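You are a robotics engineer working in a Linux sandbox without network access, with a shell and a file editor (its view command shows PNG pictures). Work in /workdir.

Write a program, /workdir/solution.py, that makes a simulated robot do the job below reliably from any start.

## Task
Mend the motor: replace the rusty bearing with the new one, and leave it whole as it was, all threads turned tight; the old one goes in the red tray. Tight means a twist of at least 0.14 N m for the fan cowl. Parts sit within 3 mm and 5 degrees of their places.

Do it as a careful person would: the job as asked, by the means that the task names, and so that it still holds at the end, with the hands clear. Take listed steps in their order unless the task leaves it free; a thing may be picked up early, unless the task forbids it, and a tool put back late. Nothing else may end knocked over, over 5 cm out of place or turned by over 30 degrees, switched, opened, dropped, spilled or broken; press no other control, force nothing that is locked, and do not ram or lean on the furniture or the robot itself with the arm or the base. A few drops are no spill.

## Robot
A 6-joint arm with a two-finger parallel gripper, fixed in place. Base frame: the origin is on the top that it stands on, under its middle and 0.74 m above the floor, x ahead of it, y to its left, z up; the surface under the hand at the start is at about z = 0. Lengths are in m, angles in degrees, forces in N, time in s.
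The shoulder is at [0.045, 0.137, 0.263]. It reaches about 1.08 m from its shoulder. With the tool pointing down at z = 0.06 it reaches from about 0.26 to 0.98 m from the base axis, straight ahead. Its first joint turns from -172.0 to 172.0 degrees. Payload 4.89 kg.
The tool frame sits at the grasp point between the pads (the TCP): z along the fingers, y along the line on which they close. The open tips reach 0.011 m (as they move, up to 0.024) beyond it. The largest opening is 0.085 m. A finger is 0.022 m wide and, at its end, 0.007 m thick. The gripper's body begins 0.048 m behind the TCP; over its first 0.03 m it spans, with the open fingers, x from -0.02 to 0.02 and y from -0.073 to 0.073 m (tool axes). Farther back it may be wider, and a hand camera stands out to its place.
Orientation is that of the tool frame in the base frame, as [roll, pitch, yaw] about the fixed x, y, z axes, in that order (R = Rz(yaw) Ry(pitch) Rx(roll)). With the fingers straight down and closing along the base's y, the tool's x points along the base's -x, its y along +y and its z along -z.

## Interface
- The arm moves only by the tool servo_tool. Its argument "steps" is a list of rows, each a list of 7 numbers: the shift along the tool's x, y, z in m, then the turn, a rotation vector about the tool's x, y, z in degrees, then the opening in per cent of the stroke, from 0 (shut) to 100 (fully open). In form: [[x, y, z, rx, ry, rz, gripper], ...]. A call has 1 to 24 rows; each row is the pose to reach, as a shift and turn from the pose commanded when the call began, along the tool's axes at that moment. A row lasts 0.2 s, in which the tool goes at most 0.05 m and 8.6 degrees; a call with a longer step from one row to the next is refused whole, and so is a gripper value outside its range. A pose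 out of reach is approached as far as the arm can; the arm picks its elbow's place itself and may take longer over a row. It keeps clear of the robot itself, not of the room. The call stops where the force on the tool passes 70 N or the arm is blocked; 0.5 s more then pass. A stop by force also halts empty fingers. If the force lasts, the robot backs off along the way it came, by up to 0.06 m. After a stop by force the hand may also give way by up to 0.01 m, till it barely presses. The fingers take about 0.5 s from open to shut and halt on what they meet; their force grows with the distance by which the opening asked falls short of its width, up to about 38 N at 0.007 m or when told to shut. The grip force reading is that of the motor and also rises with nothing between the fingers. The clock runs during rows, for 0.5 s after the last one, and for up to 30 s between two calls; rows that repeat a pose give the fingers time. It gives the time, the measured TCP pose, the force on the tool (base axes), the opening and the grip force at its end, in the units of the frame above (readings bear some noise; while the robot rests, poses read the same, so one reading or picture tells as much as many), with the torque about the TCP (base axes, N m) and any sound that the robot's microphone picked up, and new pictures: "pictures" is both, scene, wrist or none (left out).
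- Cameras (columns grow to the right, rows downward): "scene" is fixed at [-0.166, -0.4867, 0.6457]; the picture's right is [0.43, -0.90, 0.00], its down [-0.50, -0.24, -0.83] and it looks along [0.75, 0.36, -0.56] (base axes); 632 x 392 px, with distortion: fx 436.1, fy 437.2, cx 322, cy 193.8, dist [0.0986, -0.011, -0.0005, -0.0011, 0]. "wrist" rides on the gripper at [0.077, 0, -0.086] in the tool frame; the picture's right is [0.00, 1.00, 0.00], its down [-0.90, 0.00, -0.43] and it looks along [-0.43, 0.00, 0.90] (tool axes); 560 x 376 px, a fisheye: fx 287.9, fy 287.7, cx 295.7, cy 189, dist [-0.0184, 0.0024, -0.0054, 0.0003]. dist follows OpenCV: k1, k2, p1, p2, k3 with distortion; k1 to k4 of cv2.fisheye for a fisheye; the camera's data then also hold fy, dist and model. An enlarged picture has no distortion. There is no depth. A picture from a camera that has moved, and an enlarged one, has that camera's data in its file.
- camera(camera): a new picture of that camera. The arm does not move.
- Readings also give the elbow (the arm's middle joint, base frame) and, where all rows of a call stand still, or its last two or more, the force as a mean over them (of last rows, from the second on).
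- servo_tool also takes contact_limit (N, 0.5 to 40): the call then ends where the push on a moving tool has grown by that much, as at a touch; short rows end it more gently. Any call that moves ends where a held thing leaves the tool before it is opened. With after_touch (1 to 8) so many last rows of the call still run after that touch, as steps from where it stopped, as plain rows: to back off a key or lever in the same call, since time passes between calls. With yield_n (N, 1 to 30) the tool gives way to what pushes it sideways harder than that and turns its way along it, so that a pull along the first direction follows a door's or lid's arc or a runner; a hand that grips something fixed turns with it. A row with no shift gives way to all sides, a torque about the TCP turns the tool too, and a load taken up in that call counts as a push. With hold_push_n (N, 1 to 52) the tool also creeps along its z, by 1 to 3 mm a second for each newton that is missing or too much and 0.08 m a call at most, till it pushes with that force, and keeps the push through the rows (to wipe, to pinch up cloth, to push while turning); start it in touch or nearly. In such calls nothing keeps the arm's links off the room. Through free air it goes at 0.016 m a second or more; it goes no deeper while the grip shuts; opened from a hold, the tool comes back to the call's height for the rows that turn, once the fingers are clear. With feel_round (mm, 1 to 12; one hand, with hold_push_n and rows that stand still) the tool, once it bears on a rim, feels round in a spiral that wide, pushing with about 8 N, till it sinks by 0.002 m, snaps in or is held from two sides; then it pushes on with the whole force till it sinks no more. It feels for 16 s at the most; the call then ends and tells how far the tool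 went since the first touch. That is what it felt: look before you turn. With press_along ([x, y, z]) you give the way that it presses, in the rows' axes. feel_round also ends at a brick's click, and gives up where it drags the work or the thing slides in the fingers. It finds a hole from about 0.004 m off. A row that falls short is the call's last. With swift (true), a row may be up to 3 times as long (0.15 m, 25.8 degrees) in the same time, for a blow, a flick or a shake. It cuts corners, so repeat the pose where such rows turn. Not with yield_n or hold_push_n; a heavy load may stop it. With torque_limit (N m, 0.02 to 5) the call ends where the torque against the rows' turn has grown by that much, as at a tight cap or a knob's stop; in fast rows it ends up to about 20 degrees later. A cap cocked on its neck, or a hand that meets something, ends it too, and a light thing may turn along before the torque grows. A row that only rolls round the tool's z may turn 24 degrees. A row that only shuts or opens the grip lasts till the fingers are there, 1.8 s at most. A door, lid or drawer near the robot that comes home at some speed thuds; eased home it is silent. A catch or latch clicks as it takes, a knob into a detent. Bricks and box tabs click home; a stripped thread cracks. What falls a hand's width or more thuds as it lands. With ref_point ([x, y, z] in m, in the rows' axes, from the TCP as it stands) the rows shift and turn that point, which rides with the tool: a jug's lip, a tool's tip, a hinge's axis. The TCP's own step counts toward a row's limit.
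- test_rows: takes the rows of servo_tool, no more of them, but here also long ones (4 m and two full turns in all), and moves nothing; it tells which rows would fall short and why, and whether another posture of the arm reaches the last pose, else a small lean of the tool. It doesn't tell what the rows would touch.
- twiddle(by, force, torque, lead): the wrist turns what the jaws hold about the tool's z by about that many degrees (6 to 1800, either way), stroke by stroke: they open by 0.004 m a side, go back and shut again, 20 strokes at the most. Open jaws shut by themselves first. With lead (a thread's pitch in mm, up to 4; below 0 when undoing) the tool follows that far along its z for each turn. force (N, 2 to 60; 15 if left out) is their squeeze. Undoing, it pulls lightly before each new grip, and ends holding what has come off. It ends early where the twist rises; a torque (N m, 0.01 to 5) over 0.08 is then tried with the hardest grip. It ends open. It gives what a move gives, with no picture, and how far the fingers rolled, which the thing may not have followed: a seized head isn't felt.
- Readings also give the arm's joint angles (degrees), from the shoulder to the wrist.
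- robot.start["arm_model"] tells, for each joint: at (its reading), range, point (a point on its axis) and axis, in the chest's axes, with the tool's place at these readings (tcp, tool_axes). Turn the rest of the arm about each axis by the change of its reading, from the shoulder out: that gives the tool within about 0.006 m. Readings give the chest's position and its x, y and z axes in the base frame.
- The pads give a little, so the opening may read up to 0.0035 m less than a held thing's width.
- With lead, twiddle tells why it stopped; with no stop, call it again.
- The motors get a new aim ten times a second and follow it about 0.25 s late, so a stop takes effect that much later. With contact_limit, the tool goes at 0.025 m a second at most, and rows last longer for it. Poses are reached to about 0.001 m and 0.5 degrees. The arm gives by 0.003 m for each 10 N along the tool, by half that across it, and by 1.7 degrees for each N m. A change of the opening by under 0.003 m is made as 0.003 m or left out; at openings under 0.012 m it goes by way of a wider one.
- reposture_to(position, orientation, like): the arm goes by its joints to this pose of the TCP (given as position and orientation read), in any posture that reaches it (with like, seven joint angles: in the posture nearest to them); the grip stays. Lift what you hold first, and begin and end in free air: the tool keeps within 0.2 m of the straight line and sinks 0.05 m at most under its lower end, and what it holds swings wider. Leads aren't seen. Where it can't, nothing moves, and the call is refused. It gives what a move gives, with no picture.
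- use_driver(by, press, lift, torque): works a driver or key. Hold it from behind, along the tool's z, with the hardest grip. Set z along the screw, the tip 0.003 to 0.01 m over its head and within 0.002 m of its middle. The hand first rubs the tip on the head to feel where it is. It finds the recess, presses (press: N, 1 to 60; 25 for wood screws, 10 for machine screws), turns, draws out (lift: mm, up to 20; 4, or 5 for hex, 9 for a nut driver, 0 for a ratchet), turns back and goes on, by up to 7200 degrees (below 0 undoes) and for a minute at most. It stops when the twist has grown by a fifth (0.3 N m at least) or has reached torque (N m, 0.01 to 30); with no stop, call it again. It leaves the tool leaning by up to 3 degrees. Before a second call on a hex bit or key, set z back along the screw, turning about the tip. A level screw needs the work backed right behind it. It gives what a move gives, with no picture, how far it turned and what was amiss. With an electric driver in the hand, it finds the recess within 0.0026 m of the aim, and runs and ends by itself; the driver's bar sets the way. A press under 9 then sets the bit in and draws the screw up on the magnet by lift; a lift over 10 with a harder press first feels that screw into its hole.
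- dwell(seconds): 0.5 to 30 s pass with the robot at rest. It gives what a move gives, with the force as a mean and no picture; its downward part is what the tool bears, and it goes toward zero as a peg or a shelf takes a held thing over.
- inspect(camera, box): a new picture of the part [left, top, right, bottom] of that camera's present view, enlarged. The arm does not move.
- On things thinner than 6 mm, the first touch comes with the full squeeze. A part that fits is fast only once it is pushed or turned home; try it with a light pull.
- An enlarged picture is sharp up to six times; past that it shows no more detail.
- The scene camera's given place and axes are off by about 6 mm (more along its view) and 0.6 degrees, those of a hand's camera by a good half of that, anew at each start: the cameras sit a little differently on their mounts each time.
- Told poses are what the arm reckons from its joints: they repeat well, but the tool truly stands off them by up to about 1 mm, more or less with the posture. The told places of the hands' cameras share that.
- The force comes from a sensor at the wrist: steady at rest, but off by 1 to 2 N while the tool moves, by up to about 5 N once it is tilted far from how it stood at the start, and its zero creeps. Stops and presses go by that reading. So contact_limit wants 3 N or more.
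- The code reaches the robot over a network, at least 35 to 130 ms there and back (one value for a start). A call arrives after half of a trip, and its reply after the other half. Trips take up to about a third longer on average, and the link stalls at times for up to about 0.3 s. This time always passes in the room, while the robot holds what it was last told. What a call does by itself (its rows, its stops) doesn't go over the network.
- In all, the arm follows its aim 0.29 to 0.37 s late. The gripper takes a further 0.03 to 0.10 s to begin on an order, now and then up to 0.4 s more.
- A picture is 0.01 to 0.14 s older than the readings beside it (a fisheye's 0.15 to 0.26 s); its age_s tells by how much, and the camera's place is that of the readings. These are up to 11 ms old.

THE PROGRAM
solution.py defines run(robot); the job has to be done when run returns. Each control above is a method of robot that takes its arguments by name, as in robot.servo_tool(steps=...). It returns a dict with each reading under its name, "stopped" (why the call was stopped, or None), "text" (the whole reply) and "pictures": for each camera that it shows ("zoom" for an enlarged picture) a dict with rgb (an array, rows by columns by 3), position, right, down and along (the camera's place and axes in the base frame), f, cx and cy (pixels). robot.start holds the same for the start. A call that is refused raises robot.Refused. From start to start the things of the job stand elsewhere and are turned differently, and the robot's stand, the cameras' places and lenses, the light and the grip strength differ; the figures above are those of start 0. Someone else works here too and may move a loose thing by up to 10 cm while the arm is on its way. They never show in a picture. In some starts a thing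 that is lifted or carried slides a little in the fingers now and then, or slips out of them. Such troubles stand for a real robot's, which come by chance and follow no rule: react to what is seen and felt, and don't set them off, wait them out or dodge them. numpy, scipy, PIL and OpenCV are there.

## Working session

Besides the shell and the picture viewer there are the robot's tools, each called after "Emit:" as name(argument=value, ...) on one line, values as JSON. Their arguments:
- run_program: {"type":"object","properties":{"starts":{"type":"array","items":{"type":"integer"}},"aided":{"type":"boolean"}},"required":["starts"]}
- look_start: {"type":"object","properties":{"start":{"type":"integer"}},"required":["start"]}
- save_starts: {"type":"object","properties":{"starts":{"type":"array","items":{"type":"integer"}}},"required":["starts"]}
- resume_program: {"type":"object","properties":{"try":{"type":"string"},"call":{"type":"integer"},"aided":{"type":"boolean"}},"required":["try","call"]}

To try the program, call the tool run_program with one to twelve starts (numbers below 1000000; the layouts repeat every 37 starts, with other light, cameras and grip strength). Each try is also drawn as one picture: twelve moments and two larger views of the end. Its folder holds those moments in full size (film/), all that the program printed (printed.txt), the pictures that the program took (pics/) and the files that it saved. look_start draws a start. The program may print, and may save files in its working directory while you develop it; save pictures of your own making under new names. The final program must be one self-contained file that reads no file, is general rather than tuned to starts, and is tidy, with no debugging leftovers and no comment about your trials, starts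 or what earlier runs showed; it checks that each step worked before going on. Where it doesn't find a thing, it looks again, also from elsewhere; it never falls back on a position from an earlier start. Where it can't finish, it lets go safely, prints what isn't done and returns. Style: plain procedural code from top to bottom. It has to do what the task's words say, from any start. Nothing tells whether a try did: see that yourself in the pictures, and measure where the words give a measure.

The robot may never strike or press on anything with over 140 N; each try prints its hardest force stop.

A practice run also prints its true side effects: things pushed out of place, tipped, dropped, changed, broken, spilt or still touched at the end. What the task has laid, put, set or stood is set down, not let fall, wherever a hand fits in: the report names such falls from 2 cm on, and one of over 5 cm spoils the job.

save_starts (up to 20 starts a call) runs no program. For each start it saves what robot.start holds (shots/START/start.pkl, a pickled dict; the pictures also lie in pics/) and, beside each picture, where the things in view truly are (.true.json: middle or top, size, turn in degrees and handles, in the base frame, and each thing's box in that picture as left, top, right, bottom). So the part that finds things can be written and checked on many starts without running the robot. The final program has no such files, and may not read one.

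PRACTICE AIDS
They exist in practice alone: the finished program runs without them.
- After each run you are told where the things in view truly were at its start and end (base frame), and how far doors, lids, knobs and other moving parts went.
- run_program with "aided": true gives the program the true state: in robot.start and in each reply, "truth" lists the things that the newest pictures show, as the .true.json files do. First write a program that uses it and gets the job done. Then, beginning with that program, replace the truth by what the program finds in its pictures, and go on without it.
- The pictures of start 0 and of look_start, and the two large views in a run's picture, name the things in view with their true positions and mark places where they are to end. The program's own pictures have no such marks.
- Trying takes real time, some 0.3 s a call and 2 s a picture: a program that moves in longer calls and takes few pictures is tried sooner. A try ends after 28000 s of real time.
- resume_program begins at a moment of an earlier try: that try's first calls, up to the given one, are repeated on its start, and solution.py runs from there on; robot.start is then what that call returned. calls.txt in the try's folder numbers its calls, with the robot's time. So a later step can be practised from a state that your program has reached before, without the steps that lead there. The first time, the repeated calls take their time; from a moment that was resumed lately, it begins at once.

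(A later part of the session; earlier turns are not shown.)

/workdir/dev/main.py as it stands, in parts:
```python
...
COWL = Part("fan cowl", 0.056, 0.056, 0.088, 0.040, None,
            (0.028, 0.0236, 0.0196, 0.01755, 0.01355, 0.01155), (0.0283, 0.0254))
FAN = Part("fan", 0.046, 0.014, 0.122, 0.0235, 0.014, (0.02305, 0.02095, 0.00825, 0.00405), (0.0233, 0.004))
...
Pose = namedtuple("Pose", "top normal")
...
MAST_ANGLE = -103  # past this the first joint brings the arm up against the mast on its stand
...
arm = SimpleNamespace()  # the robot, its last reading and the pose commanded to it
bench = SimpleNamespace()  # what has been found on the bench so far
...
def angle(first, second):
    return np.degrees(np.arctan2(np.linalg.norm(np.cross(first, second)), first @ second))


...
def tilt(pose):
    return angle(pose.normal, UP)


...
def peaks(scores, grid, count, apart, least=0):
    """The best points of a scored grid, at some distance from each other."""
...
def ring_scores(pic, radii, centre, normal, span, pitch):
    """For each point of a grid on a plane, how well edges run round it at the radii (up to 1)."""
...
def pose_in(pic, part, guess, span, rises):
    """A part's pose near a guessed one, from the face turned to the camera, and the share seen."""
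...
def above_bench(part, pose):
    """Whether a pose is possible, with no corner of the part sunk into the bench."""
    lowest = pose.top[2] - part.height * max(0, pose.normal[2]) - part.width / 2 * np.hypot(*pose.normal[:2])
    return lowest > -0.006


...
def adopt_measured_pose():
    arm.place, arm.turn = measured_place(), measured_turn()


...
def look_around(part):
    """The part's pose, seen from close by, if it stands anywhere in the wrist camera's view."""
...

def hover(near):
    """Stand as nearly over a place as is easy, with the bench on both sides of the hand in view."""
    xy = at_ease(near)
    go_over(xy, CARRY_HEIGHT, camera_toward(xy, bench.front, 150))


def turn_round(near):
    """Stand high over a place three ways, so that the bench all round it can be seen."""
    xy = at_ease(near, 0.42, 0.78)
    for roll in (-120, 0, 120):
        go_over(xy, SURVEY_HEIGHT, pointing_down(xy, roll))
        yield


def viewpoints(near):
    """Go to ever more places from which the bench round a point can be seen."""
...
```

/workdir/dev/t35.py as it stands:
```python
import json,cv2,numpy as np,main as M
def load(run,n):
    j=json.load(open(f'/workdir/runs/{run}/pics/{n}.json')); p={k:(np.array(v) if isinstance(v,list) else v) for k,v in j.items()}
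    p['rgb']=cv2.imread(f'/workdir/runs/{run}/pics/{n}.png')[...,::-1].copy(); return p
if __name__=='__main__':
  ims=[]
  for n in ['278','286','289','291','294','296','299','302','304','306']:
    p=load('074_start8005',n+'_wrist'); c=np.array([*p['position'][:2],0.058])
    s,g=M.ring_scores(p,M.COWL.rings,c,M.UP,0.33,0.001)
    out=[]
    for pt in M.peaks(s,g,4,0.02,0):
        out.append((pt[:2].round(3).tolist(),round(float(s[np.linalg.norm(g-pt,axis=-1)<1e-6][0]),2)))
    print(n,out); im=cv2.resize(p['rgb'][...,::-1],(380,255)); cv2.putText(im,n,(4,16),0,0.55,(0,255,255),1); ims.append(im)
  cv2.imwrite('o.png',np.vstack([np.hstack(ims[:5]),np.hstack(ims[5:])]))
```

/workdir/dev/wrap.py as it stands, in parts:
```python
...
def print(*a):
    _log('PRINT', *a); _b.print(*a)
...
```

View /workdir/dev/o.png

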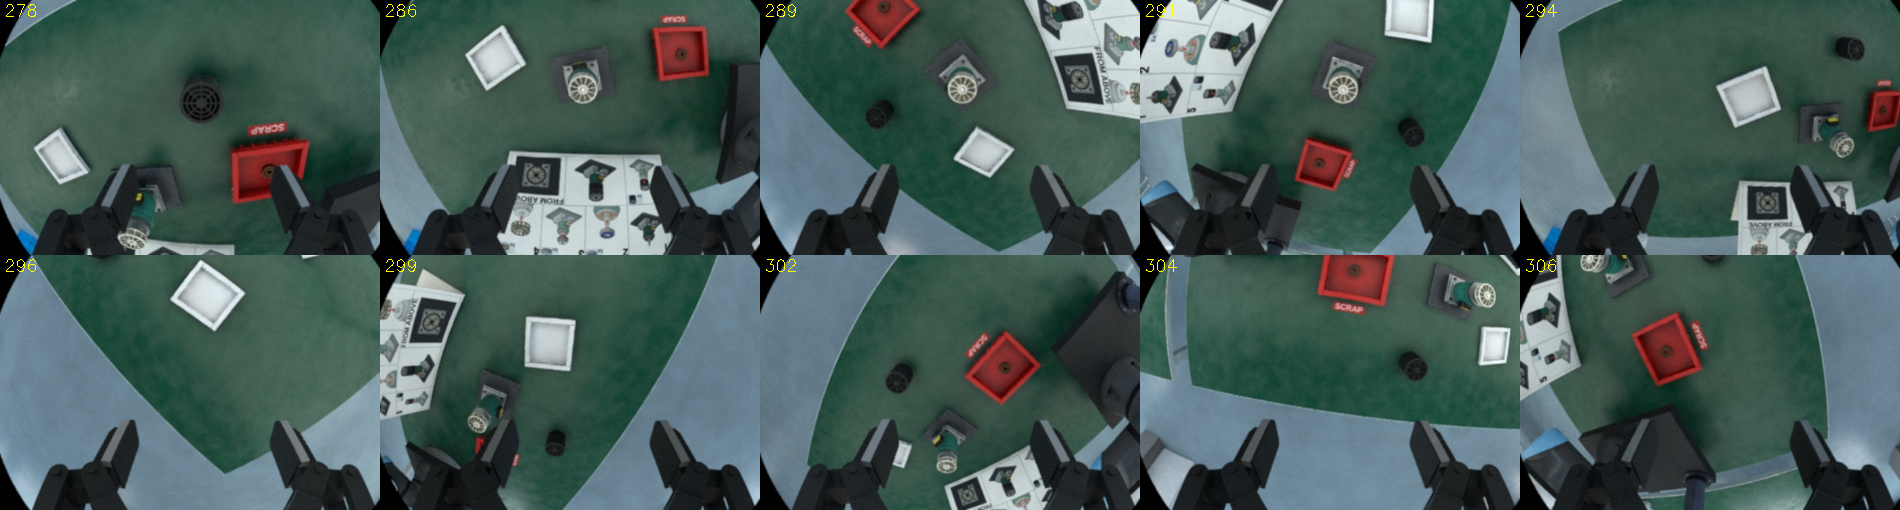

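```bash
cd /workdir/dev; cat > t36.py <<'EOF'
import pickle,glob,numpy as np,main as M,collections
from scipy.spatial.transform import Rotation as R
res=collections.defaultdict(list); names=set()
for f in sorted(glob.glob('/workdir/runs/07[3]_*/*.pkl')+glob.glob('/workdir/runs/06[345]_*/*.pkl')):
    p=pickle.load(open(f,'rb'))
    if p.get('model')!='fisheye' or not p.get('truth'): continue
    turn=R.from_euler('xyz',p['ori'],degrees=True)
    if M.angle(turn.apply(M.UP),-M.UP)>3: continue
    p=dict(p,position=p['position']+turn.apply(p['err']))
    for t in p['truth']:
        part={'fan cowl':M.COWL,'motor fan':M.FAN,'rusty bearing':M.OLD,'new bearing':M.NEW,'end shield':M.SHIELD}.get(t['name']); names.add(t['name'])
        if part is None or 'centre' not in t or t['centre'][2]>0.04 or t['tilt']>5: continue
        top=np.array([*t['centre'][:2],part.height+0.002])
        s,g=M.ring_scores(p,part.rings,top,M.UP,0.008,0.001)
        a,b,_=turn.inv().apply(top-p['tcp'])
        res[part.name,round(p['tcp'][2],2)].append((a,abs(b),s.max()))
print(names)
for k,v in sorted(res.items()):
    v=np.array(v); print(k,len(v))
    for lo in np.arange(0.12,-0.25,-0.04):
        row=[]
        for sl in np.arange(0,0.25,0.05):
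            m=(v[:,0]>=lo)&(v[:,0]<lo+0.04)&(v[:,1]>=sl)&(v[:,1]<sl+0.05)
            row.append(f'{np.median(v[m,2]):.2f}/{(v[m,2]>0.33).mean():.1f}({m.sum():2d})' if m.any() else ' '*12)
        if any(x.strip() for x in row): print(f'  ahead {lo:+.2f}',' '.join(row))
EOF
timeout 550 python t36.py
```

```text
{'rear end shield', 'new bearing', 'fan cowl', 'red tray', 'leaflet', 'motor fan', 'rusty bearing', 'white spares tray'}
('fan', np.float64(0.21)) 177
  ahead +0.12 0.15/0.3( 6) 0.19/0.3( 3) 0.70/1.0( 1) 0.82/1.0( 1)             
  ahead +0.08 0.80/1.0( 1)              0.79/1.0( 6) 0.78/1.0( 3) 0.79/1.0( 3)
  ahead +0.04 0.79/1.0( 3) 0.80/1.0( 2)              0.78/1.0( 6)             
  ahead -0.00 0.79/1.0(18) 0.80/1.0( 1) 0.79/1.0( 2) 0.76/1.0( 4)             
  ahead -0.04 0.79/1.0(18) 0.75/1.0( 7) 0.76/1.0( 8) 0.75/1.0( 1) 0.78/1.0( 2)
  ahead -0.08              0.76/1.0( 6) 0.76/1.0( 2) 0.79/1.0( 1) 0.71/1.0( 3)
  ahead -0.12 0.76/1.0( 4) 0.75/1.0( 1)              0.74/1.0( 1) 0.69/1.0( 1)
  ahead -0.16                                        0.64/1.0( 1)             
('fan cowl', np.float64(0.21)) 234
  ahead +0.12 0.21/0.0( 2) 0.44/0.8( 4) 0.42/0.6( 5) 0.32/0.0( 1)             
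  ahead +0.08              0.63/1.0( 8) 0.62/1.0( 5)                          
  ahead +0.04 0.60/1.0(10) 0.63/1.0( 5) 0.64/1.0( 2) 0.65/1.0( 2)             
  ahead -0.00 0.62/1.0(24) 0.62/1.0(13) 0.63/1.0( 2) 0.65/1.0( 3)             
  ahead -0.04 0.62/1.0( 8)              0.61/1.0(13) 0.65/1.0( 3) 0.61/1.0( 7)
  ahead -0.08 0.42/1.0( 1) 0.61/1.0( 5) 0.62/1.0(28) 0.56/1.0( 4) 0.62/1.0( 1)
  ahead -0.12 0.59/1.0( 6)                           0.59/1.0( 2) 0.62/1.0( 5)
  ahead -0.16                           0.19/0.0( 2)                          
  ahead -0.20                                        0.28/0.0( 1)             
('fan cowl', np.float64(0.36)) 15
  ahead +0.08 0.53/1.0( 1)                                                    
  ahead -0.04                                                     0.49/1.0( 3)
  ahead -0.08              0.47/1.0( 1) 0.53/1.0( 1)                          
  ahead -0.20                           0.36/1.0( 3)                          
('new bearing', np.float64(0.21)) 209
  ahead +0.12              0.37/0.8( 5) 0.82/1.0( 2) 0.70/1.0( 9) 0.76/1.0( 2)
  ahead +0.08                                        0.82/1.0( 2) 0.76/1.0( 4)
  ahead +0.04                                                     0.72/1.0( 2)
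  ahead -0.00 0.83/1.0(14)                           0.80/1.0( 3) 0.74/1.0( 6)
  ahead -0.04 0.82/1.0(18)              0.82/1.0( 4) 0.82/1.0( 2) 0.70/1.0( 1)
  ahead -0.08              0.78/1.0(17)              0.81/1.0( 4) 0.69/1.0( 1)
  ahead -0.12 0.09/0.3( 3) 0.74/1.0( 5)              0.75/1.0(17) 0.68/1.0( 2)
  ahead -0.16                                        0.78/1.0( 9) 0.68/1.0( 9)
  ahead -0.20 0.02/0.0( 1) 0.16/0.0( 3)                           0.67/1.0( 3)
  ahead -0.24                           0.18/0.1( 7)                          
('new bearing', np.float64(0.36)) 90
  ahead +0.12              0.81/1.0( 1) 0.70/1.0( 4) 0.72/1.0( 2) 0.64/1.0( 1)
  ahead +0.08                           0.70/1.0( 9) 0.73/1.0( 3) 0.71/1.0( 3)
  ahead +0.04                           0.80/1.0( 1) 0.68/1.0( 3) 0.76/1.0( 3)
  ahead -0.00                                        0.67/1.0( 2) 0.66/1.0( 4)
  ahead -0.04                                                     0.57/1.0( 4)
  ahead -0.08                                        0.68/1.0( 5) 0.71/1.0( 1)
  ahead -0.12                           0.65/1.0( 3)                          
  ahead -0.16              0.69/1.0( 1) 0.66/1.0( 2) 0.67/1.0( 1)             
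  ahead -0.20 0.65/1.0( 7) 0.60/1.0( 1) 0.51/1.0( 4)                          
  ahead -0.24 0.60/1.0( 2) 0.67/1.0( 3) 0.60/1.0( 4)                          
('rusty bearing', np.float64(0.21)) 151
  ahead +0.08              0.73/1.0( 2) 0.68/1.0( 4)                          
  ahead +0.04                           0.66/1.0( 4) 0.67/1.0(10)             
  ahead -0.00 0.68/1.0( 4)              0.68/1.0( 6) 0.67/1.0( 6)             
  ahead -0.04 0.71/1.0( 8) 0.68/1.0( 4)                                       
  ahead -0.08              0.69/1.0( 4)                                       
  ahead -0.12                           0.18/0.0( 1)                          
  ahead -0.16                           0.63/0.7( 3)                          
  ahead -0.20              0.62/1.0( 1) 0.42/0.5( 2)              0.34/1.0( 1)
  ahead -0.24                                                     0.31/0.5( 2)
('rusty bearing', np.float64(0.36)) 13
  ahead +0.12 0.63/1.0( 1)                                                    
  ahead +0.04                                                     0.66/1.0( 3)
  ahead -0.08                           0.76/1.0( 1)                          
  ahead -0.12                           0.65/1.0( 1)                          
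  ahead -0.24              0.53/1.0( 3)                                       
```

```bash
cd /workdir/dev; python - <<'EOF'
s=open('main.py').read()
a='''    hover(near)
    yield
    yield from turn_round(bench.motor)
'''
b='''    for ahead in (0, 0.02, 0.1):
        hover(near + ahead * bench.front)
        yield
    yield from turn_round(bench.motor)
'''
assert s.count(a)==1
open('main.py','w').write(s.replace(a,b))
EOF
cp main.py main_v10.py; cp main.py ../solution.py; python -m py_compile ../solution.py
```

```text
(no output)
```

Emit:
run_program(starts=[8005,124], aided=true)

```text
start 8005: the program ran to its end; ended at 657 s after 272 calls; force stops 0; side effects: none; picture: runs/075_start8005/film.png
truly, at the start (base frame, m): new bearing middle [0.692, -0.305, 0.009], turned 17.0 degrees; motor fan middle [0.5, -0.215, 0.129], turned 0.0 degrees; fan cowl middle [0.5, -0.215, 0.116], turned 0.0 degrees; red tray top [0.26, -0.24, 0.004], turned 0.0 degrees; white spares tray middle [0.692, -0.305, 0.007], turned 17.0 degrees; leaflet middle [0.553, 0.084, 0.133], turned -13.0 degrees
truly, at the end (base frame, m): motor fan middle [0.5, -0.215, 0.129], turned 0.0 degrees; fan cowl middle [0.5, -0.215, 0.116], turned -2.0 degrees; rusty bearing middle [0.256, -0.234, 0.009], turned -140.0 degrees; red tray top [0.26, -0.24, 0.004], turned 0.0 degrees; white spares tray middle [0.692, -0.305, 0.007], turned 17.0 degrees; leaflet middle [0.553, 0.084, 0.133], turned -13.0 degrees; red tray middle [0.26, -0.24, 0.015], turned 0.0 degrees
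The motor is mended and the rusty bearing lies in the red tray.

start 124: the program ran to its end; ended at 646 s after 282 calls; force stops 0; side effects: none; picture: runs/075_start124/film.png
truly, at the start (base frame, m): new bearing middle [0.692, -0.305, 0.009], turned 17.0 degrees; motor fan middle [0.5, -0.215, 0.129], turned 0.0 degrees; fan cowl middle [0.5, -0.215, 0.116], turned 0.0 degrees; red tray top [0.26, -0.24, 0.004], turned 0.0 degrees; white spares tray middle [0.692, -0.305, 0.007], turned 17.0 degrees; leaflet middle [0.553, 0.084, 0.133], turned -13.0 degrees
truly, at the end (base frame, m): motor fan middle [0.5, -0.215, 0.129], turned 3.0 degrees; fan cowl middle [0.5, -0.215, 0.116], turned 6.0 degrees; rusty bearing middle [0.255, -0.236, 0.009], turned -142.0 degrees; red tray top [0.26, -0.24, 0.004], turned 0.0 degrees; white spares tray middle [0.692, -0.305, 0.007], turned 17.0 degrees; leaflet middle [0.553, 0.084, 0.133], turned -13.0 degrees; red tray middle [0.26, -0.24, 0.015], turned 0.0 degrees
The motor is mended and the rusty bearing lies in the red tray.
```

```bash
cd /workdir; cat dev/main.py > solution.py; cat >> solution.py <<'EOF'


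def run(robot):
    vars(arm).update(robot=robot, reading=robot.start, opening=100.0, held=None, snapped=False,
                     camera_error=np.zeros(3), least_angle=MAST_ANGLE)
    adopt_measured_pose()
    bench.motor = np.array([0.5, -0.215]); bench.along = np.array([1.0, 0]); bench.front = np.array([0, -1.0])
    views = viewpoints(np.array([0.364, -0.395]))
    next(views)
    for i, _ in enumerate(views):
        pose = look_around(COWL)
        print(i, arm.reading["time_s"], pose)
        if pose or i > 0:
            break
    raise RuntimeError("experiment")
EOF
```

```text
(no output)
```

Emit:
resume_program(try="074_start8005", call=245)

```text
start 8005: the program crashed; ended at 541 s after 3 calls; force stops 0; side effects: none; picture: runs/076_start8005/film.png
truly, at the start (base frame, m): new bearing middle [0.692, -0.305, 0.009], turned 17.0 degrees; motor fan middle [0.5, -0.215, 0.129], turned 0.0 degrees; fan cowl middle [0.5, -0.215, 0.116], turned 0.0 degrees; red tray top [0.26, -0.24, 0.004], turned 0.0 degrees; white spares tray middle [0.692, -0.305, 0.007], turned 17.0 degrees; leaflet middle [0.553, 0.084, 0.133], turned -13.0 degrees
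truly, at the end (base frame, m): rear end shield middle [0.5, -0.215, 0.108], turned 0.0 degrees; motor fan middle [0.5, -0.215, 0.129], turned 0.0 degrees; fan cowl middle [0.431, -0.418, 0.028], turned -8.0 degrees; rusty bearing middle [0.256, -0.234, 0.009], turned -140.0 degrees; red tray top [0.26, -0.24, 0.004], turned 0.0 degrees; red tray middle [0.26, -0.24, 0.015], turned 0.0 degrees; white spares tray middle [0.692, -0.305, 0.007], turned 17.0 degrees
Traceback (most recent call last):
  File "solution.py", line 1055, in run
    pose = look_around(COWL)
  File "solution.py", line 511, in look_around
    pose = look_at(part, point)
  File "solution.py", line 484, in look_at
    pose, share = pose_in(close_up(guess.top, part.width / 2 + span + 0.005), part, guess, span, rises)
                          ~~~~~~~~^^^^^^^^^^^^^^^^^^^^^^^^^^^^^^^^^^^^^^^^^^
  File "solution.py", line 470, in close_up
    lens = start["pictures"]["wrist"]
           ~~~~~~~~~~~~~~~~~^^^^^^^^^
KeyError: 'wrist'
```

```bash
cd /workdir; cp dev/main.py solution.py
```

```text
(no output)
```

```bash
cd /workdir; cmp dev/main.py solution.py && echo "solution was clean"; cat dev/main.py > solution.py; cat >> solution.py <<'EOF'


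def run(robot):
    robot.start["pictures"] = robot.camera(camera="wrist")["pictures"]
    vars(arm).update(robot=robot, reading=robot.start, opening=100.0, held=None, snapped=False,
                     camera_error=np.zeros(3), least_angle=MAST_ANGLE)
    adopt_measured_pose()
    bench.motor = np.array([0.5, -0.215]); bench.along = np.array([1.0, 0]); bench.front = np.array([0, -1.0])
    views = viewpoints(np.array([0.364, -0.395]))
    next(views)
    for i, _ in enumerate(views):
        pose = look_around(COWL)
        print(i, arm.reading["time_s"], pose)
        if pose or i > 0:
            break
    raise RuntimeError("experiment")
EOF
```

```text
solution was clean
```

Emit:
resume_program(try="074_start8005", call=245)

```text
start 8005: the program crashed; ended at 548 s after 8 calls; force stops 0; side effects: none; picture: runs/077_start8005/film.png
truly, at the start (base frame, m): new bearing middle [0.692, -0.305, 0.009], turned 17.0 degrees; motor fan middle [0.5, -0.215, 0.129], turned 0.0 degrees; fan cowl middle [0.5, -0.215, 0.116], turned 0.0 degrees; red tray top [0.26, -0.24, 0.004], turned 0.0 degrees; white spares tray middle [0.692, -0.305, 0.007], turned 17.0 degrees; leaflet middle [0.553, 0.084, 0.133], turned -13.0 degrees
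truly, at the end (base frame, m): rear end shield middle [0.5, -0.215, 0.108], turned 0.0 degrees; fan cowl middle [0.431, -0.418, 0.028], turned -8.0 degrees; rusty bearing middle [0.256, -0.234, 0.009], turned -140.0 degrees; red tray top [0.26, -0.24, 0.004], turned 0.0 degrees; red tray middle [0.26, -0.24, 0.015], turned 0.0 degrees; white spares tray middle [0.692, -0.305, 0.007], turned 17.0 degrees
0 547.4 Pose(top=array([ 0.42895791, -0.41633174,  0.06055378]), normal=array([-0.00188593,  0.00289587,  0.99999403]))
Traceback (most recent call last):
  File "solution.py", line 1060, in run
    raise RuntimeError("experiment")
RuntimeError: experiment
```

```bash
cd /workdir; cp dev/main.py solution.py
```

```text
(no output)
```

```bash
cd /workdir; cmp dev/main.py solution.py && cmp dev/main_v10.py solution.py && echo clean
```

```text
clean
```

Emit:
run_program(starts=[8012,8013,8014,8015,8016,8017,8018,8019,8020,8021,8022,8023])

```text
start 8012: the program ran to its end; ended at 1210 s after 489 calls; force stops 0; side effects: none; picture: runs/078_start8012/film.png
truly, at the start (base frame, m): new bearing middle [0.724, -0.248, 0.009], turned 10.0 degrees; motor fan middle [0.55, -0.115, 0.129], turned 0.0 degrees; fan cowl middle [0.55, -0.115, 0.116], turned 0.0 degrees; red tray top [0.31, -0.14, 0.004], turned 0.0 degrees
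truly, at the end (base frame, m): motor fan middle [0.55, -0.115, 0.129], turned 70.0 degrees; fan cowl middle [0.55, -0.115, 0.116], turned 2.0 degrees; rusty bearing middle [0.273, -0.142, 0.009], turned -48.0 degrees; red tray top [0.307, -0.14, 0.004], turned 0.0 degrees; leaflet middle [0.589, 0.063, 0.133], turned 7.0 degrees; white spares tray middle [0.724, -0.248, 0.007], turned 10.0 degrees; red tray middle [0.307, -0.14, 0.015], turned 0.0 degrees
rusty bearing: it slipped out of the fingers
rusty bearing: the arm does not reach that way
fan: it slipped out of the fingers
fan: it had to be stood up first
The motor is mended and the rusty bearing lies in the red tray.

start 8013: the program ran to its end; ended at 633 s after 282 calls; force stops 0; side effects: none; picture: runs/078_start8013/film.png
truly, at the start (base frame, m): new bearing middle [0.402, -0.263, 0.009], turned 145.0 degrees; motor fan middle [0.6, -0.235, 0.129], turned -180.0 degrees; fan cowl middle [0.6, -0.235, 0.116], turned -180.0 degrees; red tray top [0.84, -0.21, 0.004], turned -180.0 degrees
truly, at the end (base frame, m): motor fan middle [0.6, -0.235, 0.129], turned -180.0 degrees; fan cowl middle [0.6, -0.235, 0.116], turned 4.0 degrees; rusty bearing middle [0.839, -0.21, 0.009], turned -180.0 degrees; red tray top [0.84, -0.21, 0.004], turned -180.0 degrees; leaflet middle [0.725, -0.464, 0.133], turned 168.0 degrees; white spares tray middle [0.402, -0.263, 0.007], turned 145.0 degrees; red tray middle [0.84, -0.21, 0.015], turned -180.0 degrees
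The motor is mended and the rusty bearing lies in the red tray.

start 8014: the program ran to its end; ended at 688 s after 280 calls; force stops 0; side effects: none; picture: runs/078_start8014/film.png
truly, at the start (base frame, m): new bearing middle [0.748, -0.168, 0.009], turned -36.0 degrees; motor fan middle [0.5, -0.165, 0.129], turned 0.0 degrees; fan cowl middle [0.5, -0.165, 0.116], turned 0.0 degrees; red tray top [0.26, -0.19, 0.004], turned 0.0 degrees; leaflet middle [0.413, 0.059, 0.133], turned -2.0 degrees; white spares tray middle [0.748, -0.168, 0.007], turned -36.0 degrees
truly, at the end (base frame, m): motor fan middle [0.5, -0.165, 0.129], turned 0.0 degrees; fan cowl middle [0.5, -0.165, 0.116], turned -1.0 degrees; rusty bearing middle [0.246, -0.194, 0.009], turned -86.0 degrees; red tray top [0.26, -0.19, 0.004], turned 0.0 degrees; leaflet middle [0.456, 0.05, 0.133], turned -3.0 degrees; red tray middle [0.26, -0.19, 0.015], turned 0.0 degrees; white spares tray middle [0.748, -0.168, 0.007], turned -36.0 degrees
The motor is mended and the rusty bearing lies in the red tray.

start 8015: the program ran to its end; ended at 683 s after 288 calls; force stops 0; side effects: none; picture: runs/078_start8015/film.png
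truly, at the start (base frame, m): new bearing middle [0.617, -0.118, 0.009], turned 30.0 degrees; motor fan middle [0.45, -0.215, 0.129], turned 0.0 degrees; fan cowl middle [0.45, -0.215, 0.116], turned 0.0 degrees; red tray top [0.21, -0.24, 0.004], turned 0.0 degrees; leaflet middle [0.563, 0.081, 0.133], turned -1.0 degrees
truly, at the end (base frame, m): motor fan middle [0.45, -0.215, 0.129], turned -72.0 degrees; fan cowl middle [0.45, -0.215, 0.116], turned -1.0 degrees; rusty bearing middle [0.199, -0.243, 0.009], turned -151.0 degrees; red tray top [0.21, -0.24, 0.004], turned 0.0 degrees; white spares tray middle [0.617, -0.118, 0.007], turned 30.0 degrees; red tray middle [0.21, -0.24, 0.015], turned 0.0 degrees; leaflet middle [0.563, 0.081, 0.133], turned -1.0 degrees
The motor is mended and the rusty bearing lies in the red tray.

start 8016: the program ran to its end; ended at 662 s after 284 calls; force stops 0; side effects: none; picture: runs/078_start8016/film.png
truly, at the start (base frame, m): new bearing middle [0.465, -0.546, 0.009], turned -56.0 degrees; motor fan middle [0.343, -0.435, 0.129], turned -45.0 degrees; fan cowl middle [0.343, -0.435, 0.116], turned -45.0 degrees; red tray top [0.156, -0.283, 0.004], turned -45.0 degrees; leaflet middle [0.609, -0.329, 0.133], turned -65.0 degrees; white spares tray middle [0.465, -0.546, 0.007], turned -56.0 degrees
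truly, at the end (base frame, m): motor fan middle [0.343, -0.435, 0.129], turned -44.0 degrees; fan cowl middle [0.343, -0.435, 0.116], turned -46.0 degrees; rusty bearing middle [0.153, -0.276, 0.009], turned -159.0 degrees; red tray top [0.156, -0.283, 0.004], turned -45.0 degrees; white spares tray middle [0.465, -0.546, 0.007], turned -56.0 degrees; leaflet middle [0.609, -0.329, 0.133], turned -65.0 degrees; red tray middle [0.156, -0.283, 0.015], turned -45.0 degrees
The motor is mended and the rusty bearing lies in the red tray.

start 8017: the program ran to its end; ended at 708 s after 290 calls; force stops 0; side effects: none; picture: runs/078_start8017/film.png
truly, at the start (base frame, m): new bearing middle [0.228, -0.604, 0.009], turned -59.0 degrees; motor fan middle [0.272, -0.435, 0.129], turned -45.0 degrees; fan cowl middle [0.272, -0.435, 0.116], turned -45.0 degrees; red tray top [0.085, -0.283, 0.004], turned -45.0 degrees; white spares tray middle [0.228, -0.604, 0.007], turned -59.0 degrees
truly, at the end (base frame, m): motor fan middle [0.272, -0.435, 0.129], turned -45.0 degrees; fan cowl middle [0.272, -0.435, 0.116], turned -39.0 degrees; rusty bearing middle [0.084, -0.277, 0.009], turned -154.0 degrees; red tray top [0.085, -0.283, 0.004], turned -45.0 degrees; leaflet middle [0.489, -0.375, 0.133], turned -57.0 degrees; white spares tray middle [0.228, -0.604, 0.007], turned -59.0 degrees; red tray middle [0.085, -0.283, 0.015], turned -45.0 degrees
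The motor is mended and the rusty bearing lies in the red tray.

start 8018: the program ran to its end; ended at 696 s after 304 calls; force stops 0; side effects: none; picture: runs/078_start8018/film.png
truly, at the start (base frame, m): new bearing middle [0.357, -0.478, 0.008], turned 123.0 degrees; motor fan middle [0.215, -0.55, 0.129], turned 90.0 degrees; fan cowl middle [0.215, -0.55, 0.116], turned 90.0 degrees; red tray top [0.24, -0.79, 0.004], turned 90.0 degrees; leaflet middle [-0.039, -0.677, 0.133], turned 111.0 degrees
truly, at the end (base frame, m): motor fan middle [0.215, -0.55, 0.129], turned 90.0 degrees; fan cowl middle [0.215, -0.55, 0.116], turned -87.0 degrees; rusty bearing middle [0.238, -0.79, 0.008], turned 95.0 degrees; red tray top [0.24, -0.79, 0.004], turned 90.0 degrees; white spares tray middle [0.357, -0.479, 0.007], turned 123.0 degrees; leaflet middle [-0.039, -0.677, 0.133], turned 111.0 degrees; red tray middle [0.24, -0.79, 0.015], turned 90.0 degrees
The motor is mended and the rusty bearing lies in the red tray.

start 8019: the program ran to its end; ended at 634 s after 284 calls; force stops 0; side effects: none; picture: runs/078_start8019/film.png
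truly, at the start (base frame, m): new bearing middle [0.3, -0.38, 0.008], turned 113.0 degrees; motor fan middle [0.265, -0.6, 0.129], turned 90.0 degrees; fan cowl middle [0.265, -0.6, 0.116], turned 90.0 degrees; red tray top [0.29, -0.84, 0.004], turned 90.0 degrees; white spares tray middle [0.3, -0.38, 0.007], turned 113.0 degrees
truly, at the end (base frame, m): motor fan middle [0.265, -0.6, 0.129], turned 90.0 degrees; fan cowl middle [0.265, -0.6, 0.116], turned -90.0 degrees; rusty bearing middle [0.285, -0.842, 0.008], turned 89.0 degrees; red tray top [0.29, -0.84, 0.004], turned 90.0 degrees; leaflet middle [-0.014, -0.633, 0.133], turned 88.0 degrees; white spares tray middle [0.3, -0.38, 0.007], turned 113.0 degrees; red tray middle [0.29, -0.84, 0.015], turned 90.0 degrees
The motor is mended and the rusty bearing lies in the red tray.

start 8020: the program ran to its end; ended at 447 s after 266 calls; force stops 0; side effects: none; picture: runs/078_start8020/film.png
truly, at the start (base frame, m): new bearing middle [0.771, -0.209, 0.009], turned 30.0 degrees; motor fan middle [0.55, -0.115, 0.129], turned 0.0 degrees; fan cowl middle [0.55, -0.115, 0.116], turned 0.0 degrees; red tray top [0.31, -0.14, 0.004], turned 0.0 degrees; leaflet middle [0.418, 0.083, 0.133], turned -7.0 degrees; white spares tray middle [0.771, -0.209, 0.007], turned 30.0 degrees
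truly, at the end (base frame, m): new bearing middle [0.771, -0.209, 0.009], turned 30.0 degrees; rear end shield middle [0.55, -0.115, 0.108], turned 0.0 degrees; motor fan middle [0.537, -0.423, 0.007], turned -17.0 degrees; fan cowl middle [0.82, -0.331, 0.028], turned 1.0 degrees; red tray top [0.31, -0.14, 0.004], turned 0.0 degrees; leaflet middle [0.407, 0.222, 0.133], turned 15.0 degrees
fan: it slipped out of the fingers
fan: something is in the way
fan: something is in the way
fan: something is in the way
fan: something is in the way
fan: something is in the way
fan: something is in the way
fan: something is in the way
Stopped: fan: something is in the way. Not done: park the fan, park the end shield, scrap the rusty bearing, refit the new bearing, refit the end shield, refit the fan, refit the fan cowl

start 8021: the program ran to its end; ended at 741 s after 307 calls; force stops 0; side effects: none; picture: runs/078_start8021/film.png
truly, at the start (base frame, m): new bearing middle [0.715, -0.289, 0.009], turned -25.0 degrees; motor fan middle [0.6, -0.165, 0.129], turned 0.0 degrees; fan cowl middle [0.6, -0.165, 0.116], turned 0.0 degrees; red tray top [0.36, -0.19, 0.004], turned 0.0 degrees
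truly, at the end (base frame, m): motor fan middle [0.6, -0.165, 0.129], turned 6.0 degrees; fan cowl middle [0.6, -0.165, 0.116], turned 3.0 degrees; rusty bearing middle [0.363, -0.187, 0.009], turned 0.0 degrees; red tray top [0.36, -0.19, 0.004], turned 0.0 degrees; leaflet middle [0.715, 0.009, 0.133], turned 3.0 degrees; white spares tray middle [0.715, -0.29, 0.007], turned -25.0 degrees; red tray middle [0.36, -0.19, 0.015], turned 0.0 degrees
fan: it slipped out of the fingers
The motor is mended and the rusty bearing lies in the red tray.

start 8022: the program ran to its end; ended at 703 s after 289 calls; force stops 0; side effects: none; picture: runs/078_start8022/film.png
truly, at the start (base frame, m): new bearing middle [0.774, -0.297, 0.009], turned -16.0 degrees; motor fan middle [0.6, -0.165, 0.129], turned 0.0 degrees; fan cowl middle [0.6, -0.165, 0.116], turned 0.0 degrees; red tray top [0.36, -0.19, 0.004], turned 0.0 degrees; leaflet middle [0.608, 0.085, 0.133], turned -18.0 degrees
truly, at the end (base frame, m): motor fan middle [0.6, -0.165, 0.129], turned -1.0 degrees; fan cowl middle [0.6, -0.165, 0.116], turned 1.0 degrees; rusty bearing middle [0.353, -0.188, 0.009], turned -2.0 degrees; red tray top [0.36, -0.19, 0.004], turned 0.0 degrees; leaflet middle [0.608, 0.085, 0.133], turned -18.0 degrees; white spares tray middle [0.774, -0.297, 0.007], turned -16.0 degrees; red tray middle [0.36, -0.19, 0.015], turned 0.0 degrees
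The motor is mended and the rusty bearing lies in the red tray.

start 8023: the program ran to its end; ended at 676 s after 298 calls; force stops 0; side effects: none; picture: runs/078_start8023/film.png
truly, at the start (base frame, m): new bearing middle [0.674, -0.17, 0.009], turned 33.0 degrees; motor fan middle [0.5, -0.215, 0.129], turned 0.0 degrees; fan cowl middle [0.5, -0.215, 0.116], turned 0.0 degrees; red tray top [0.26, -0.24, 0.004], turned 0.0 degrees; leaflet middle [0.613, 0.062, 0.133], turned -8.0 degrees; white spares tray middle [0.674, -0.17, 0.007], turned 33.0 degrees
truly, at the end (base frame, m): motor fan middle [0.5, -0.215, 0.129], turned 13.0 degrees; fan cowl middle [0.5, -0.215, 0.116], turned 2.0 degrees; rusty bearing middle [0.253, -0.239, 0.009], turned -141.0 degrees; red tray top [0.26, -0.24, 0.004], turned 0.0 degrees; white spares tray middle [0.674, -0.17, 0.007], turned 33.0 degrees; leaflet middle [0.613, 0.062, 0.133], turned -8.0 degrees; red tray middle [0.26, -0.24, 0.015], turned 0.0 degrees
fan: it slipped out of the fingers
The motor is mended and the rusty bearing lies in the red tray.
```

View /workdir/runs/078_start8020/film.png

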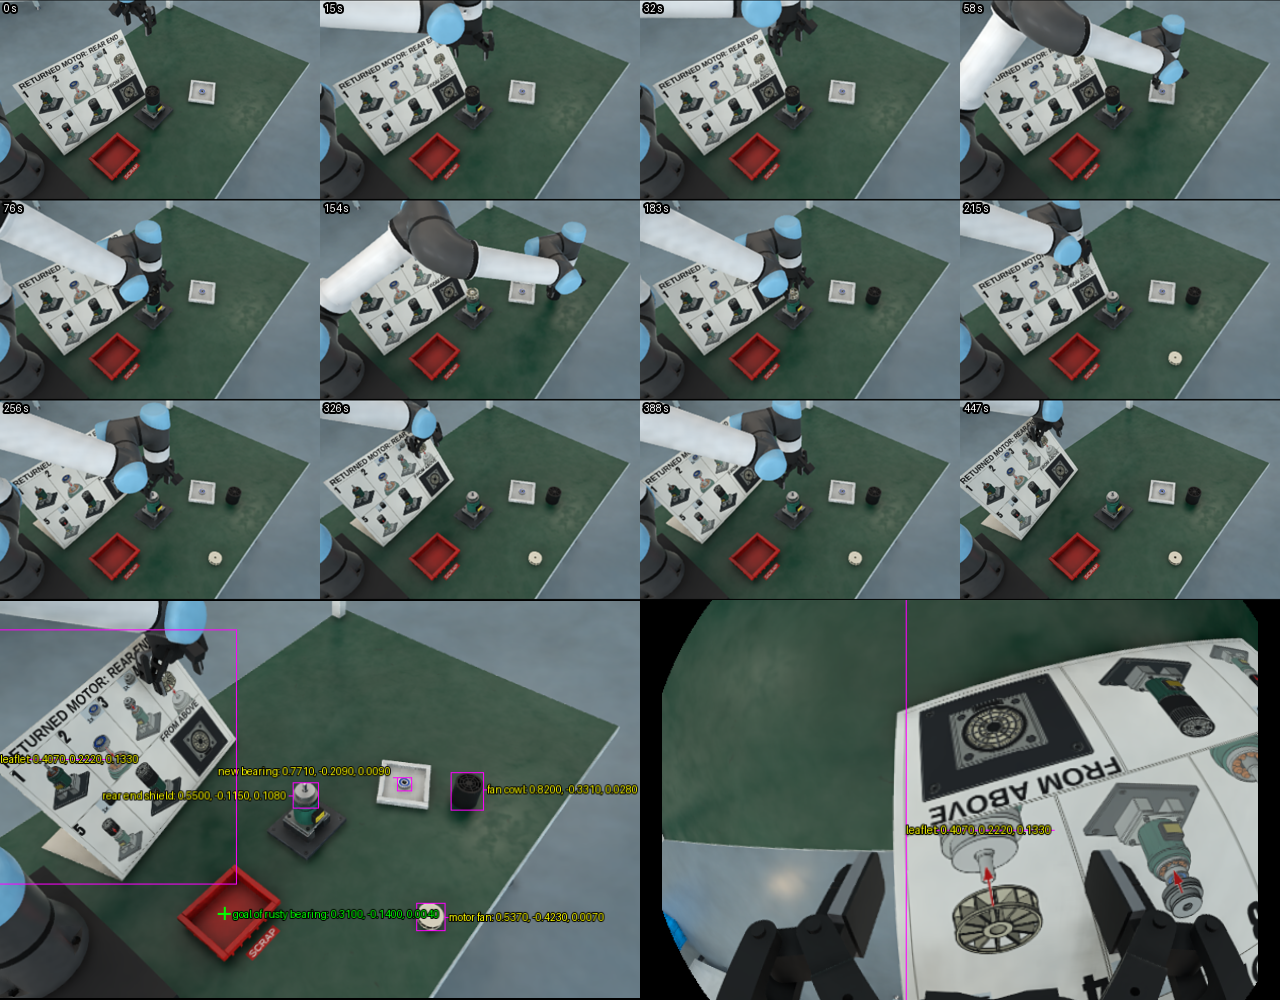

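```bash
cd /workdir; cmp dev/main.py solution.py && echo clean; awk '{printf "%s:%s:%s ", $1,$2,substr($4,1,4)}' runs/078_start8020/calls.txt | fold -w 220; echo; ls runs/078_start8020/pics | grep png | tr '\n' ' '; ls runs/078_start8020/film
```

```text
clean
1:0.1:came 2:2.1:serv 3:8.2:serv 4:13.1:serv 5:13.2:insp 6:14.7:serv 7:20.2:serv 8:20.2:insp 9:21.6:serv 10:26.0:serv 11:26.0:insp 12:30.2:serv 13:30.3:insp 14:32.3:serv 15:32.3:came 16:36.7:serv 17:36.7:came 18:40.8:ser
v 19:40.9:came 20:46.0:serv 21:48.8:serv 22:48.8:came 23:49.1:insp 24:51.4:serv 25:58.0:serv 26:58.1:insp 27:59.4:serv 28:62.0:serv 29:64.3:serv 30:65.6:serv 31:65.7:insp 32:67.1:serv 33:68.4:serv 34:70.8:serv 35:74.3:se
rv 36:74.3:insp 37:76.1:serv 38:136.7:twid 39:140.2:serv 40:141.5:serv 41:144.1:serv 42:144.1:came 43:147.7:serv 44:154.4:serv 45:158.4:serv 46:159.9:serv 47:161.9:serv 48:161.9:insp 49:163.5:serv 50:165.6:serv 51:168.5:
serv 52:170.2:serv 53:170.2:insp 54:171.8:serv 55:173.2:serv 56:174.5:serv 57:178.0:serv 58:178.1:insp 59:179.6:serv 60:181.1:serv 61:182.7:serv 62:184.2:serv 63:186.3:serv 64:187.8:serv 65:190.1:serv 66:190.2:came 67:19
2.5:serv 68:192.6:came 69:195.4:serv 70:196.7:serv 71:198.2:serv 72:199.6:serv 73:201.3:serv 74:202.8:serv 75:204.5:serv 76:204.5:insp 77:206.1:serv 78:207.6:serv 79:207.7:came 80:207.9:insp 81:208.1:insp 82:213.2:serv 8
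3:215.4:serv 84:216.9:serv 85:218.2:serv 86:219.6:serv 87:220.9:serv 88:226.0:serv 89:227.7:serv 90:227.9:insp 91:229.3:serv 92:230.8:serv 93:230.8:came 94:231.1:insp 95:231.2:insp 96:231.4:insp 97:232.8:serv 98:232.8:ca
me 99:233.1:insp 100:233.2:insp 101:233.4:insp 102:234.8:serv 103:234.9:came 104:235.1:insp 105:235.2:insp 106:237.8:serv 107:242.9:serv 108:245.3:serv 109:246.6:serv 110:247.9:serv 111:249.2:serv 112:251.3:serv 113:253.
0:serv 114:253.0:insp 115:254.5:serv 116:256.0:serv 117:256.0:came 118:256.3:insp 119:256.4:insp 120:257.9:serv 121:257.9:came 122:258.1:insp 123:258.3:insp 124:261.1:serv 125:264.9:serv 126:266.8:serv 127:268.1:serv 128
:269.4:serv 129:270.7:serv 130:273.0:serv 131:274.8:serv 132:274.9:insp 133:276.3:serv 134:277.8:serv 135:277.9:came 136:278.1:insp 137:278.3:insp 138:279.7:serv 139:279.8:came 140:280.0:insp 141:281.4:serv 142:281.5:cam
e 143:281.7:insp 144:283.9:serv 145:284.1:came 146:284.3:insp 147:284.4:insp 148:284.6:insp 149:289.0:serv 150:289.1:came 151:289.3:insp 152:289.4:insp 153:293.7:serv 154:297.9:serv 155:299.9:serv 156:301.2:serv 157:302.
5:serv 158:303.8:serv 159:306.1:serv 160:307.8:serv 161:307.9:insp 162:309.3:serv 163:310.8:serv 164:310.8:came 165:311.1:insp 166:312.5:serv 167:312.5:came 168:312.8:insp 169:314.2:serv 170:314.3:came 171:314.5:insp 172
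:316.7:serv 173:316.8:came 174:317.0:insp 175:317.1:insp 176:317.3:insp 177:321.7:serv 178:321.7:came 179:321.9:insp 180:322.1:insp 181:326.2:serv 182:332.4:serv 183:332.5:insp 184:335.1:serv 185:340.2:serv 186:342.9:ser
v 187:343.0:came 188:343.2:insp 189:343.4:insp 190:343.5:insp 191:348.7:serv 192:351.4:serv 193:351.4:came 194:351.7:insp 195:351.8:insp 196:356.4:serv 197:356.4:came 198:356.7:insp 199:356.8:insp 200:361.0:serv 201:361.
1:came 202:361.3:insp 203:361.4:insp 204:366.7:serv 205:369.4:serv 206:370.7:serv 207:370.8:came 208:371.0:insp 209:374.0:serv 210:375.3:serv 211:379.3:serv 212:381.2:serv 213:382.6:serv 214:383.9:serv 215:385.2:serv 216
:387.7:serv 217:389.4:serv 218:389.4:insp 219:390.9:serv 220:392.4:serv 221:392.4:came 222:392.7:insp 223:394.1:serv 224:394.2:came 225:394.4:insp 226:395.9:serv 227:396.1:came 228:396.3:insp 229:398.5:serv 230:398.6:cam
e 231:398.8:insp 232:401.8:serv 233:407.2:serv 234:409.5:serv 235:410.8:serv 236:412.1:serv 237:413.4:serv 238:416.2:serv 239:417.8:serv 240:417.9:insp 241:419.3:serv 242:420.8:serv 243:420.9:came 244:421.1:insp 245:422.
5:serv 246:422.6:came 247:422.8:insp 248:424.2:serv 249:424.3:came 250:424.5:insp 251:426.7:serv 252:426.8:came 253:427.0:insp 254:427.1:insp 255:431.6:serv 256:431.6:came 257:431.9:insp 258:432.0:insp 259:436.2:serv 260
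:439.1:serv 261:440.9:serv 262:442.2:serv 263:443.5:serv 264:444.8:serv 265:446.1:serv 266:447.5:serv 
000_scene.png 000_wrist.png 001_scene.png 006_zoom.png 011_zoom.png 015_zoom.png 017_zoom.png 020_wrist.png 022_wrist.png 025_wrist.png 029_wrist.png 030_zoom.png 035_zoom.png 041_zoom.png 047_zoom.png 056_wrist.png 063_zoom.png 069_zoom.png 075_zoom.png 084_wrist.png 087_wrist.png 096_zoom.png 099_wrist.png 100_zoom.png 101_zoom.png 112_zoom.png 115_wrist.png 116_zoom.png 117_zoom.png 118_zoom.png 120_wrist.png 121_zoom.png 122_zoom.png 123_zoom.png 125_wrist.png 126_zoom.png 127_zoom.png 137_zoom.png 141_wrist.png 142_zoom.png 143_zoom.png 145_wrist.png 146_zoom.png 147_zoom.png 157_zoom.png 160_wrist.png 161_zoom.png 162_zoom.png 164_wrist.png 165_zoom.png 167_wrist.png 168_zoom.png 170_wrist.png 171_zoom.png 172_zoom.png 173_zoom.png 176_wrist.png 177_zoom.png 178_zoom.png 188_zoom.png 191_wrist.png 192_zoom.png 194_wrist.png 195_zoom.png 197_wrist.png 198_zoom.png 200_wrist.png 201_zoom.png 202_zoom.png 203_zoom.png 205_wrist.png 206_zoom.png 207_zoom.png 211_zoom.png 215_wrist.png 216_zoom.png 217_zoom.png 218_zoom.png 222_wrist.png 223_zoom.png 224_zoom.png 226_wrist.png 227_zoom.png 228_zoom.png 230_wrist.png 231_zoom.png 232_zoom.png 237_wrist.png 238_zoom.png 249_zoom.png 252_wrist.png 253_zoom.png 255_wrist.png 256_zoom.png 258_wrist.png 259_zoom.png 261_wrist.png 262_zoom.png 272_zoom.png 275_wrist.png 276_zoom.png 278_wrist.png 279_zoom.png 281_wrist.png 282_zoom.png 284_wrist.png 285_zoom.png 286_zoom.png 289_wrist.png 290_zoom.png 291_zoom.png 00_0s.png
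01_15s.png
02_32s.png
03_58s.png
04_76s.png
05_154s.png
06_183s.png
07_215s.png
08_256s.png
09_326s.png
10_388s.png
11_447s.png
```

```bash
cd /workdir/dev; cat > t37.py <<'EOF'
import cv2,glob,numpy as np,main as M
from t35 import load
run='078_start8020'; fs=sorted(f.split('/')[-1][:-4] for f in glob.glob(f'/workdir/runs/{run}/pics/*.png'))
ims=[]; last=None
for n in fs:
    if int(n[:3])<99: continue
    p=load(run,n)
    if n.endswith('wrist'):
        c=np.array([*(p['position'][:2]+[0,0.077]),0.016]); s,g=M.ring_scores(p,M.FAN.rings,c,M.UP,0.36,0.001)
        last=[(pt,float(s[np.linalg.norm(g-pt,axis=-1)<1e-6][0])) for pt in M.peaks(s,g,3,0.02,0.33)]
        print(n,p['position'].round(2),[(pt[:2].round(3).tolist(),round(v,2)) for pt,v in last]); i=0
    elif last and i<len(last):
        pose,sh=M.pose_in(p,M.FAN,M.Pose(last[i][0],M.UP),0.012,(-0.005,0,0.005)); i+=1
        if sh>0.4: print('    ',n,pose.top.round(3),'tilt',round(M.tilt(pose)),'share',round(sh,2),M.above_bench(M.FAN,pose))
for n in ['099_wrist','100_zoom','101_zoom','126_zoom','127_zoom']:
    im=cv2.imread(f'/workdir/runs/{run}/pics/{n}.png'); im=cv2.resize(im,(int(im.shape[1]*320/im.shape[0]),320)); cv2.putText(im,n,(4,16),0,0.55,(0,0,255),1); ims.append(im)
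cv2.imwrite('o.png',np.hstack(ims))
EOF
python t37.py
```

```text
099_wrist [ 0.53 -0.24  0.3 ] [([0.766, -0.207], 0.5), ([0.533, 0.054], 0.35), ([0.503, 0.1], 0.34)]
     101_zoom [0.53  0.064 0.02 ] tilt 2 share 0.54 True
115_wrist [ 0.53 -0.24  0.3 ] [([0.767, -0.207], 0.51), ([0.533, 0.054], 0.4), ([0.567, 0.093], 0.34)]
     117_zoom [0.53  0.071 0.015] tilt 4 share 0.55 True
120_wrist [ 0.53 -0.24  0.3 ] [([0.767, -0.208], 0.49), ([0.532, 0.053], 0.4), ([0.503, 0.101], 0.34)]
     122_zoom [0.529 0.069 0.016] tilt 2 share 0.52 True
125_wrist [ 0.56 -0.26  0.3 ] [([0.766, -0.207], 0.51), ([0.526, 0.06], 0.37)]
     127_zoom [0.527 0.061 0.001] tilt 3 share 0.6 False
141_wrist [ 0.53 -0.24  0.3 ] [([0.767, -0.207], 0.49), ([0.549, 0.138], 0.35), ([0.581, 0.192], 0.34)]
     143_zoom [0.547 0.127 0.013] tilt 2 share 0.51 True
145_wrist [ 0.53 -0.24  0.3 ] [([0.766, -0.208], 0.51), ([0.546, 0.14], 0.34)]
     147_zoom [0.546 0.126 0.014] tilt 1 share 0.48 True
160_wrist [ 0.53 -0.24  0.3 ] [([0.767, -0.208], 0.5)]
164_wrist [ 0.53 -0.24  0.3 ] [([0.767, -0.207], 0.49)]
167_wrist [ 0.56 -0.26  0.3 ] [([0.767, -0.208], 0.51)]
170_wrist [ 0.55 -0.19  0.45] [([0.768, -0.207], 0.46), ([0.546, 0.134], 0.45), ([0.573, 0.235], 0.4)]
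     172_zoom [0.546 0.139 0.01 ] tilt 3 share 0.55 True
176_wrist [ 0.48 -0.08  0.45] [([0.558, 0.122], 0.5), ([0.599, 0.202], 0.44), ([0.515, 0.195], 0.43)]
191_wrist [ 0.53 -0.24  0.3 ] [([0.766, -0.208], 0.5)]
194_wrist [ 0.53 -0.24  0.3 ] [([0.767, -0.208], 0.48)]
197_wrist [ 0.56 -0.26  0.3 ] [([0.767, -0.208], 0.52)]
200_wrist [ 0.55 -0.19  0.45] [([0.546, 0.141], 0.49), ([0.768, -0.207], 0.47), ([0.351, 0.203], 0.39)]
     201_zoom [0.544 0.13  0.033] tilt 4 share 0.52 True
     203_zoom [0.346 0.21  0.011] tilt 2 share 0.47 True
205_wrist [ 0.48 -0.08  0.45] [([0.558, 0.129], 0.5), ([0.515, 0.202], 0.45), ([0.598, 0.209], 0.42)]
215_wrist [ 0.62 -0.07  0.45] [([0.541, 0.153], 0.51), ([0.554, 0.238], 0.46), ([0.471, 0.226], 0.4)]
222_wrist [ 0.79 -0.35  0.45] [([0.537, -0.423], 0.64), ([0.768, -0.209], 0.46)]
226_wrist [ 0.72 -0.23  0.45] [([0.54, -0.421], 0.64), ([0.772, -0.206], 0.48)]
230_wrist [ 0.86 -0.23  0.45] [([0.539, -0.425], 0.62), ([0.772, -0.211], 0.46), ([0.51, 0.172], 0.4)]
237_wrist [ 0.46 -0.19  0.45] [([0.374, 0.229], 0.48), ([0.557, 0.172], 0.46), ([0.767, -0.206], 0.42)]
252_wrist [ 0.53 -0.24  0.29] [([0.766, -0.208], 0.51)]
255_wrist [ 0.53 -0.24  0.29] [([0.766, -0.208], 0.5)]
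258_wrist [ 0.56 -0.26  0.3 ] [([0.766, -0.208], 0.51)]
261_wrist [ 0.55 -0.19  0.44] [([0.347, 0.237], 0.49), ([0.768, -0.207], 0.46), ([0.545, 0.184], 0.45)]
275_wrist [ 0.53 -0.24  0.3 ] [([0.767, -0.208], 0.5)]
278_wrist [ 0.53 -0.24  0.3 ] [([0.766, -0.207], 0.5)]
281_wrist [ 0.56 -0.26  0.3 ] [([0.766, -0.208], 0.51)]
284_wrist [ 0.55 -0.19  0.44] [([0.768, -0.207], 0.46), ([0.54, 0.233], 0.43), ([0.546, -0.094], 0.38)]
289_wrist [ 0.48 -0.08  0.44] [([0.552, 0.222], 0.5), ([0.583, 0.322], 0.4), ([0.578, -0.126], 0.35)]
```

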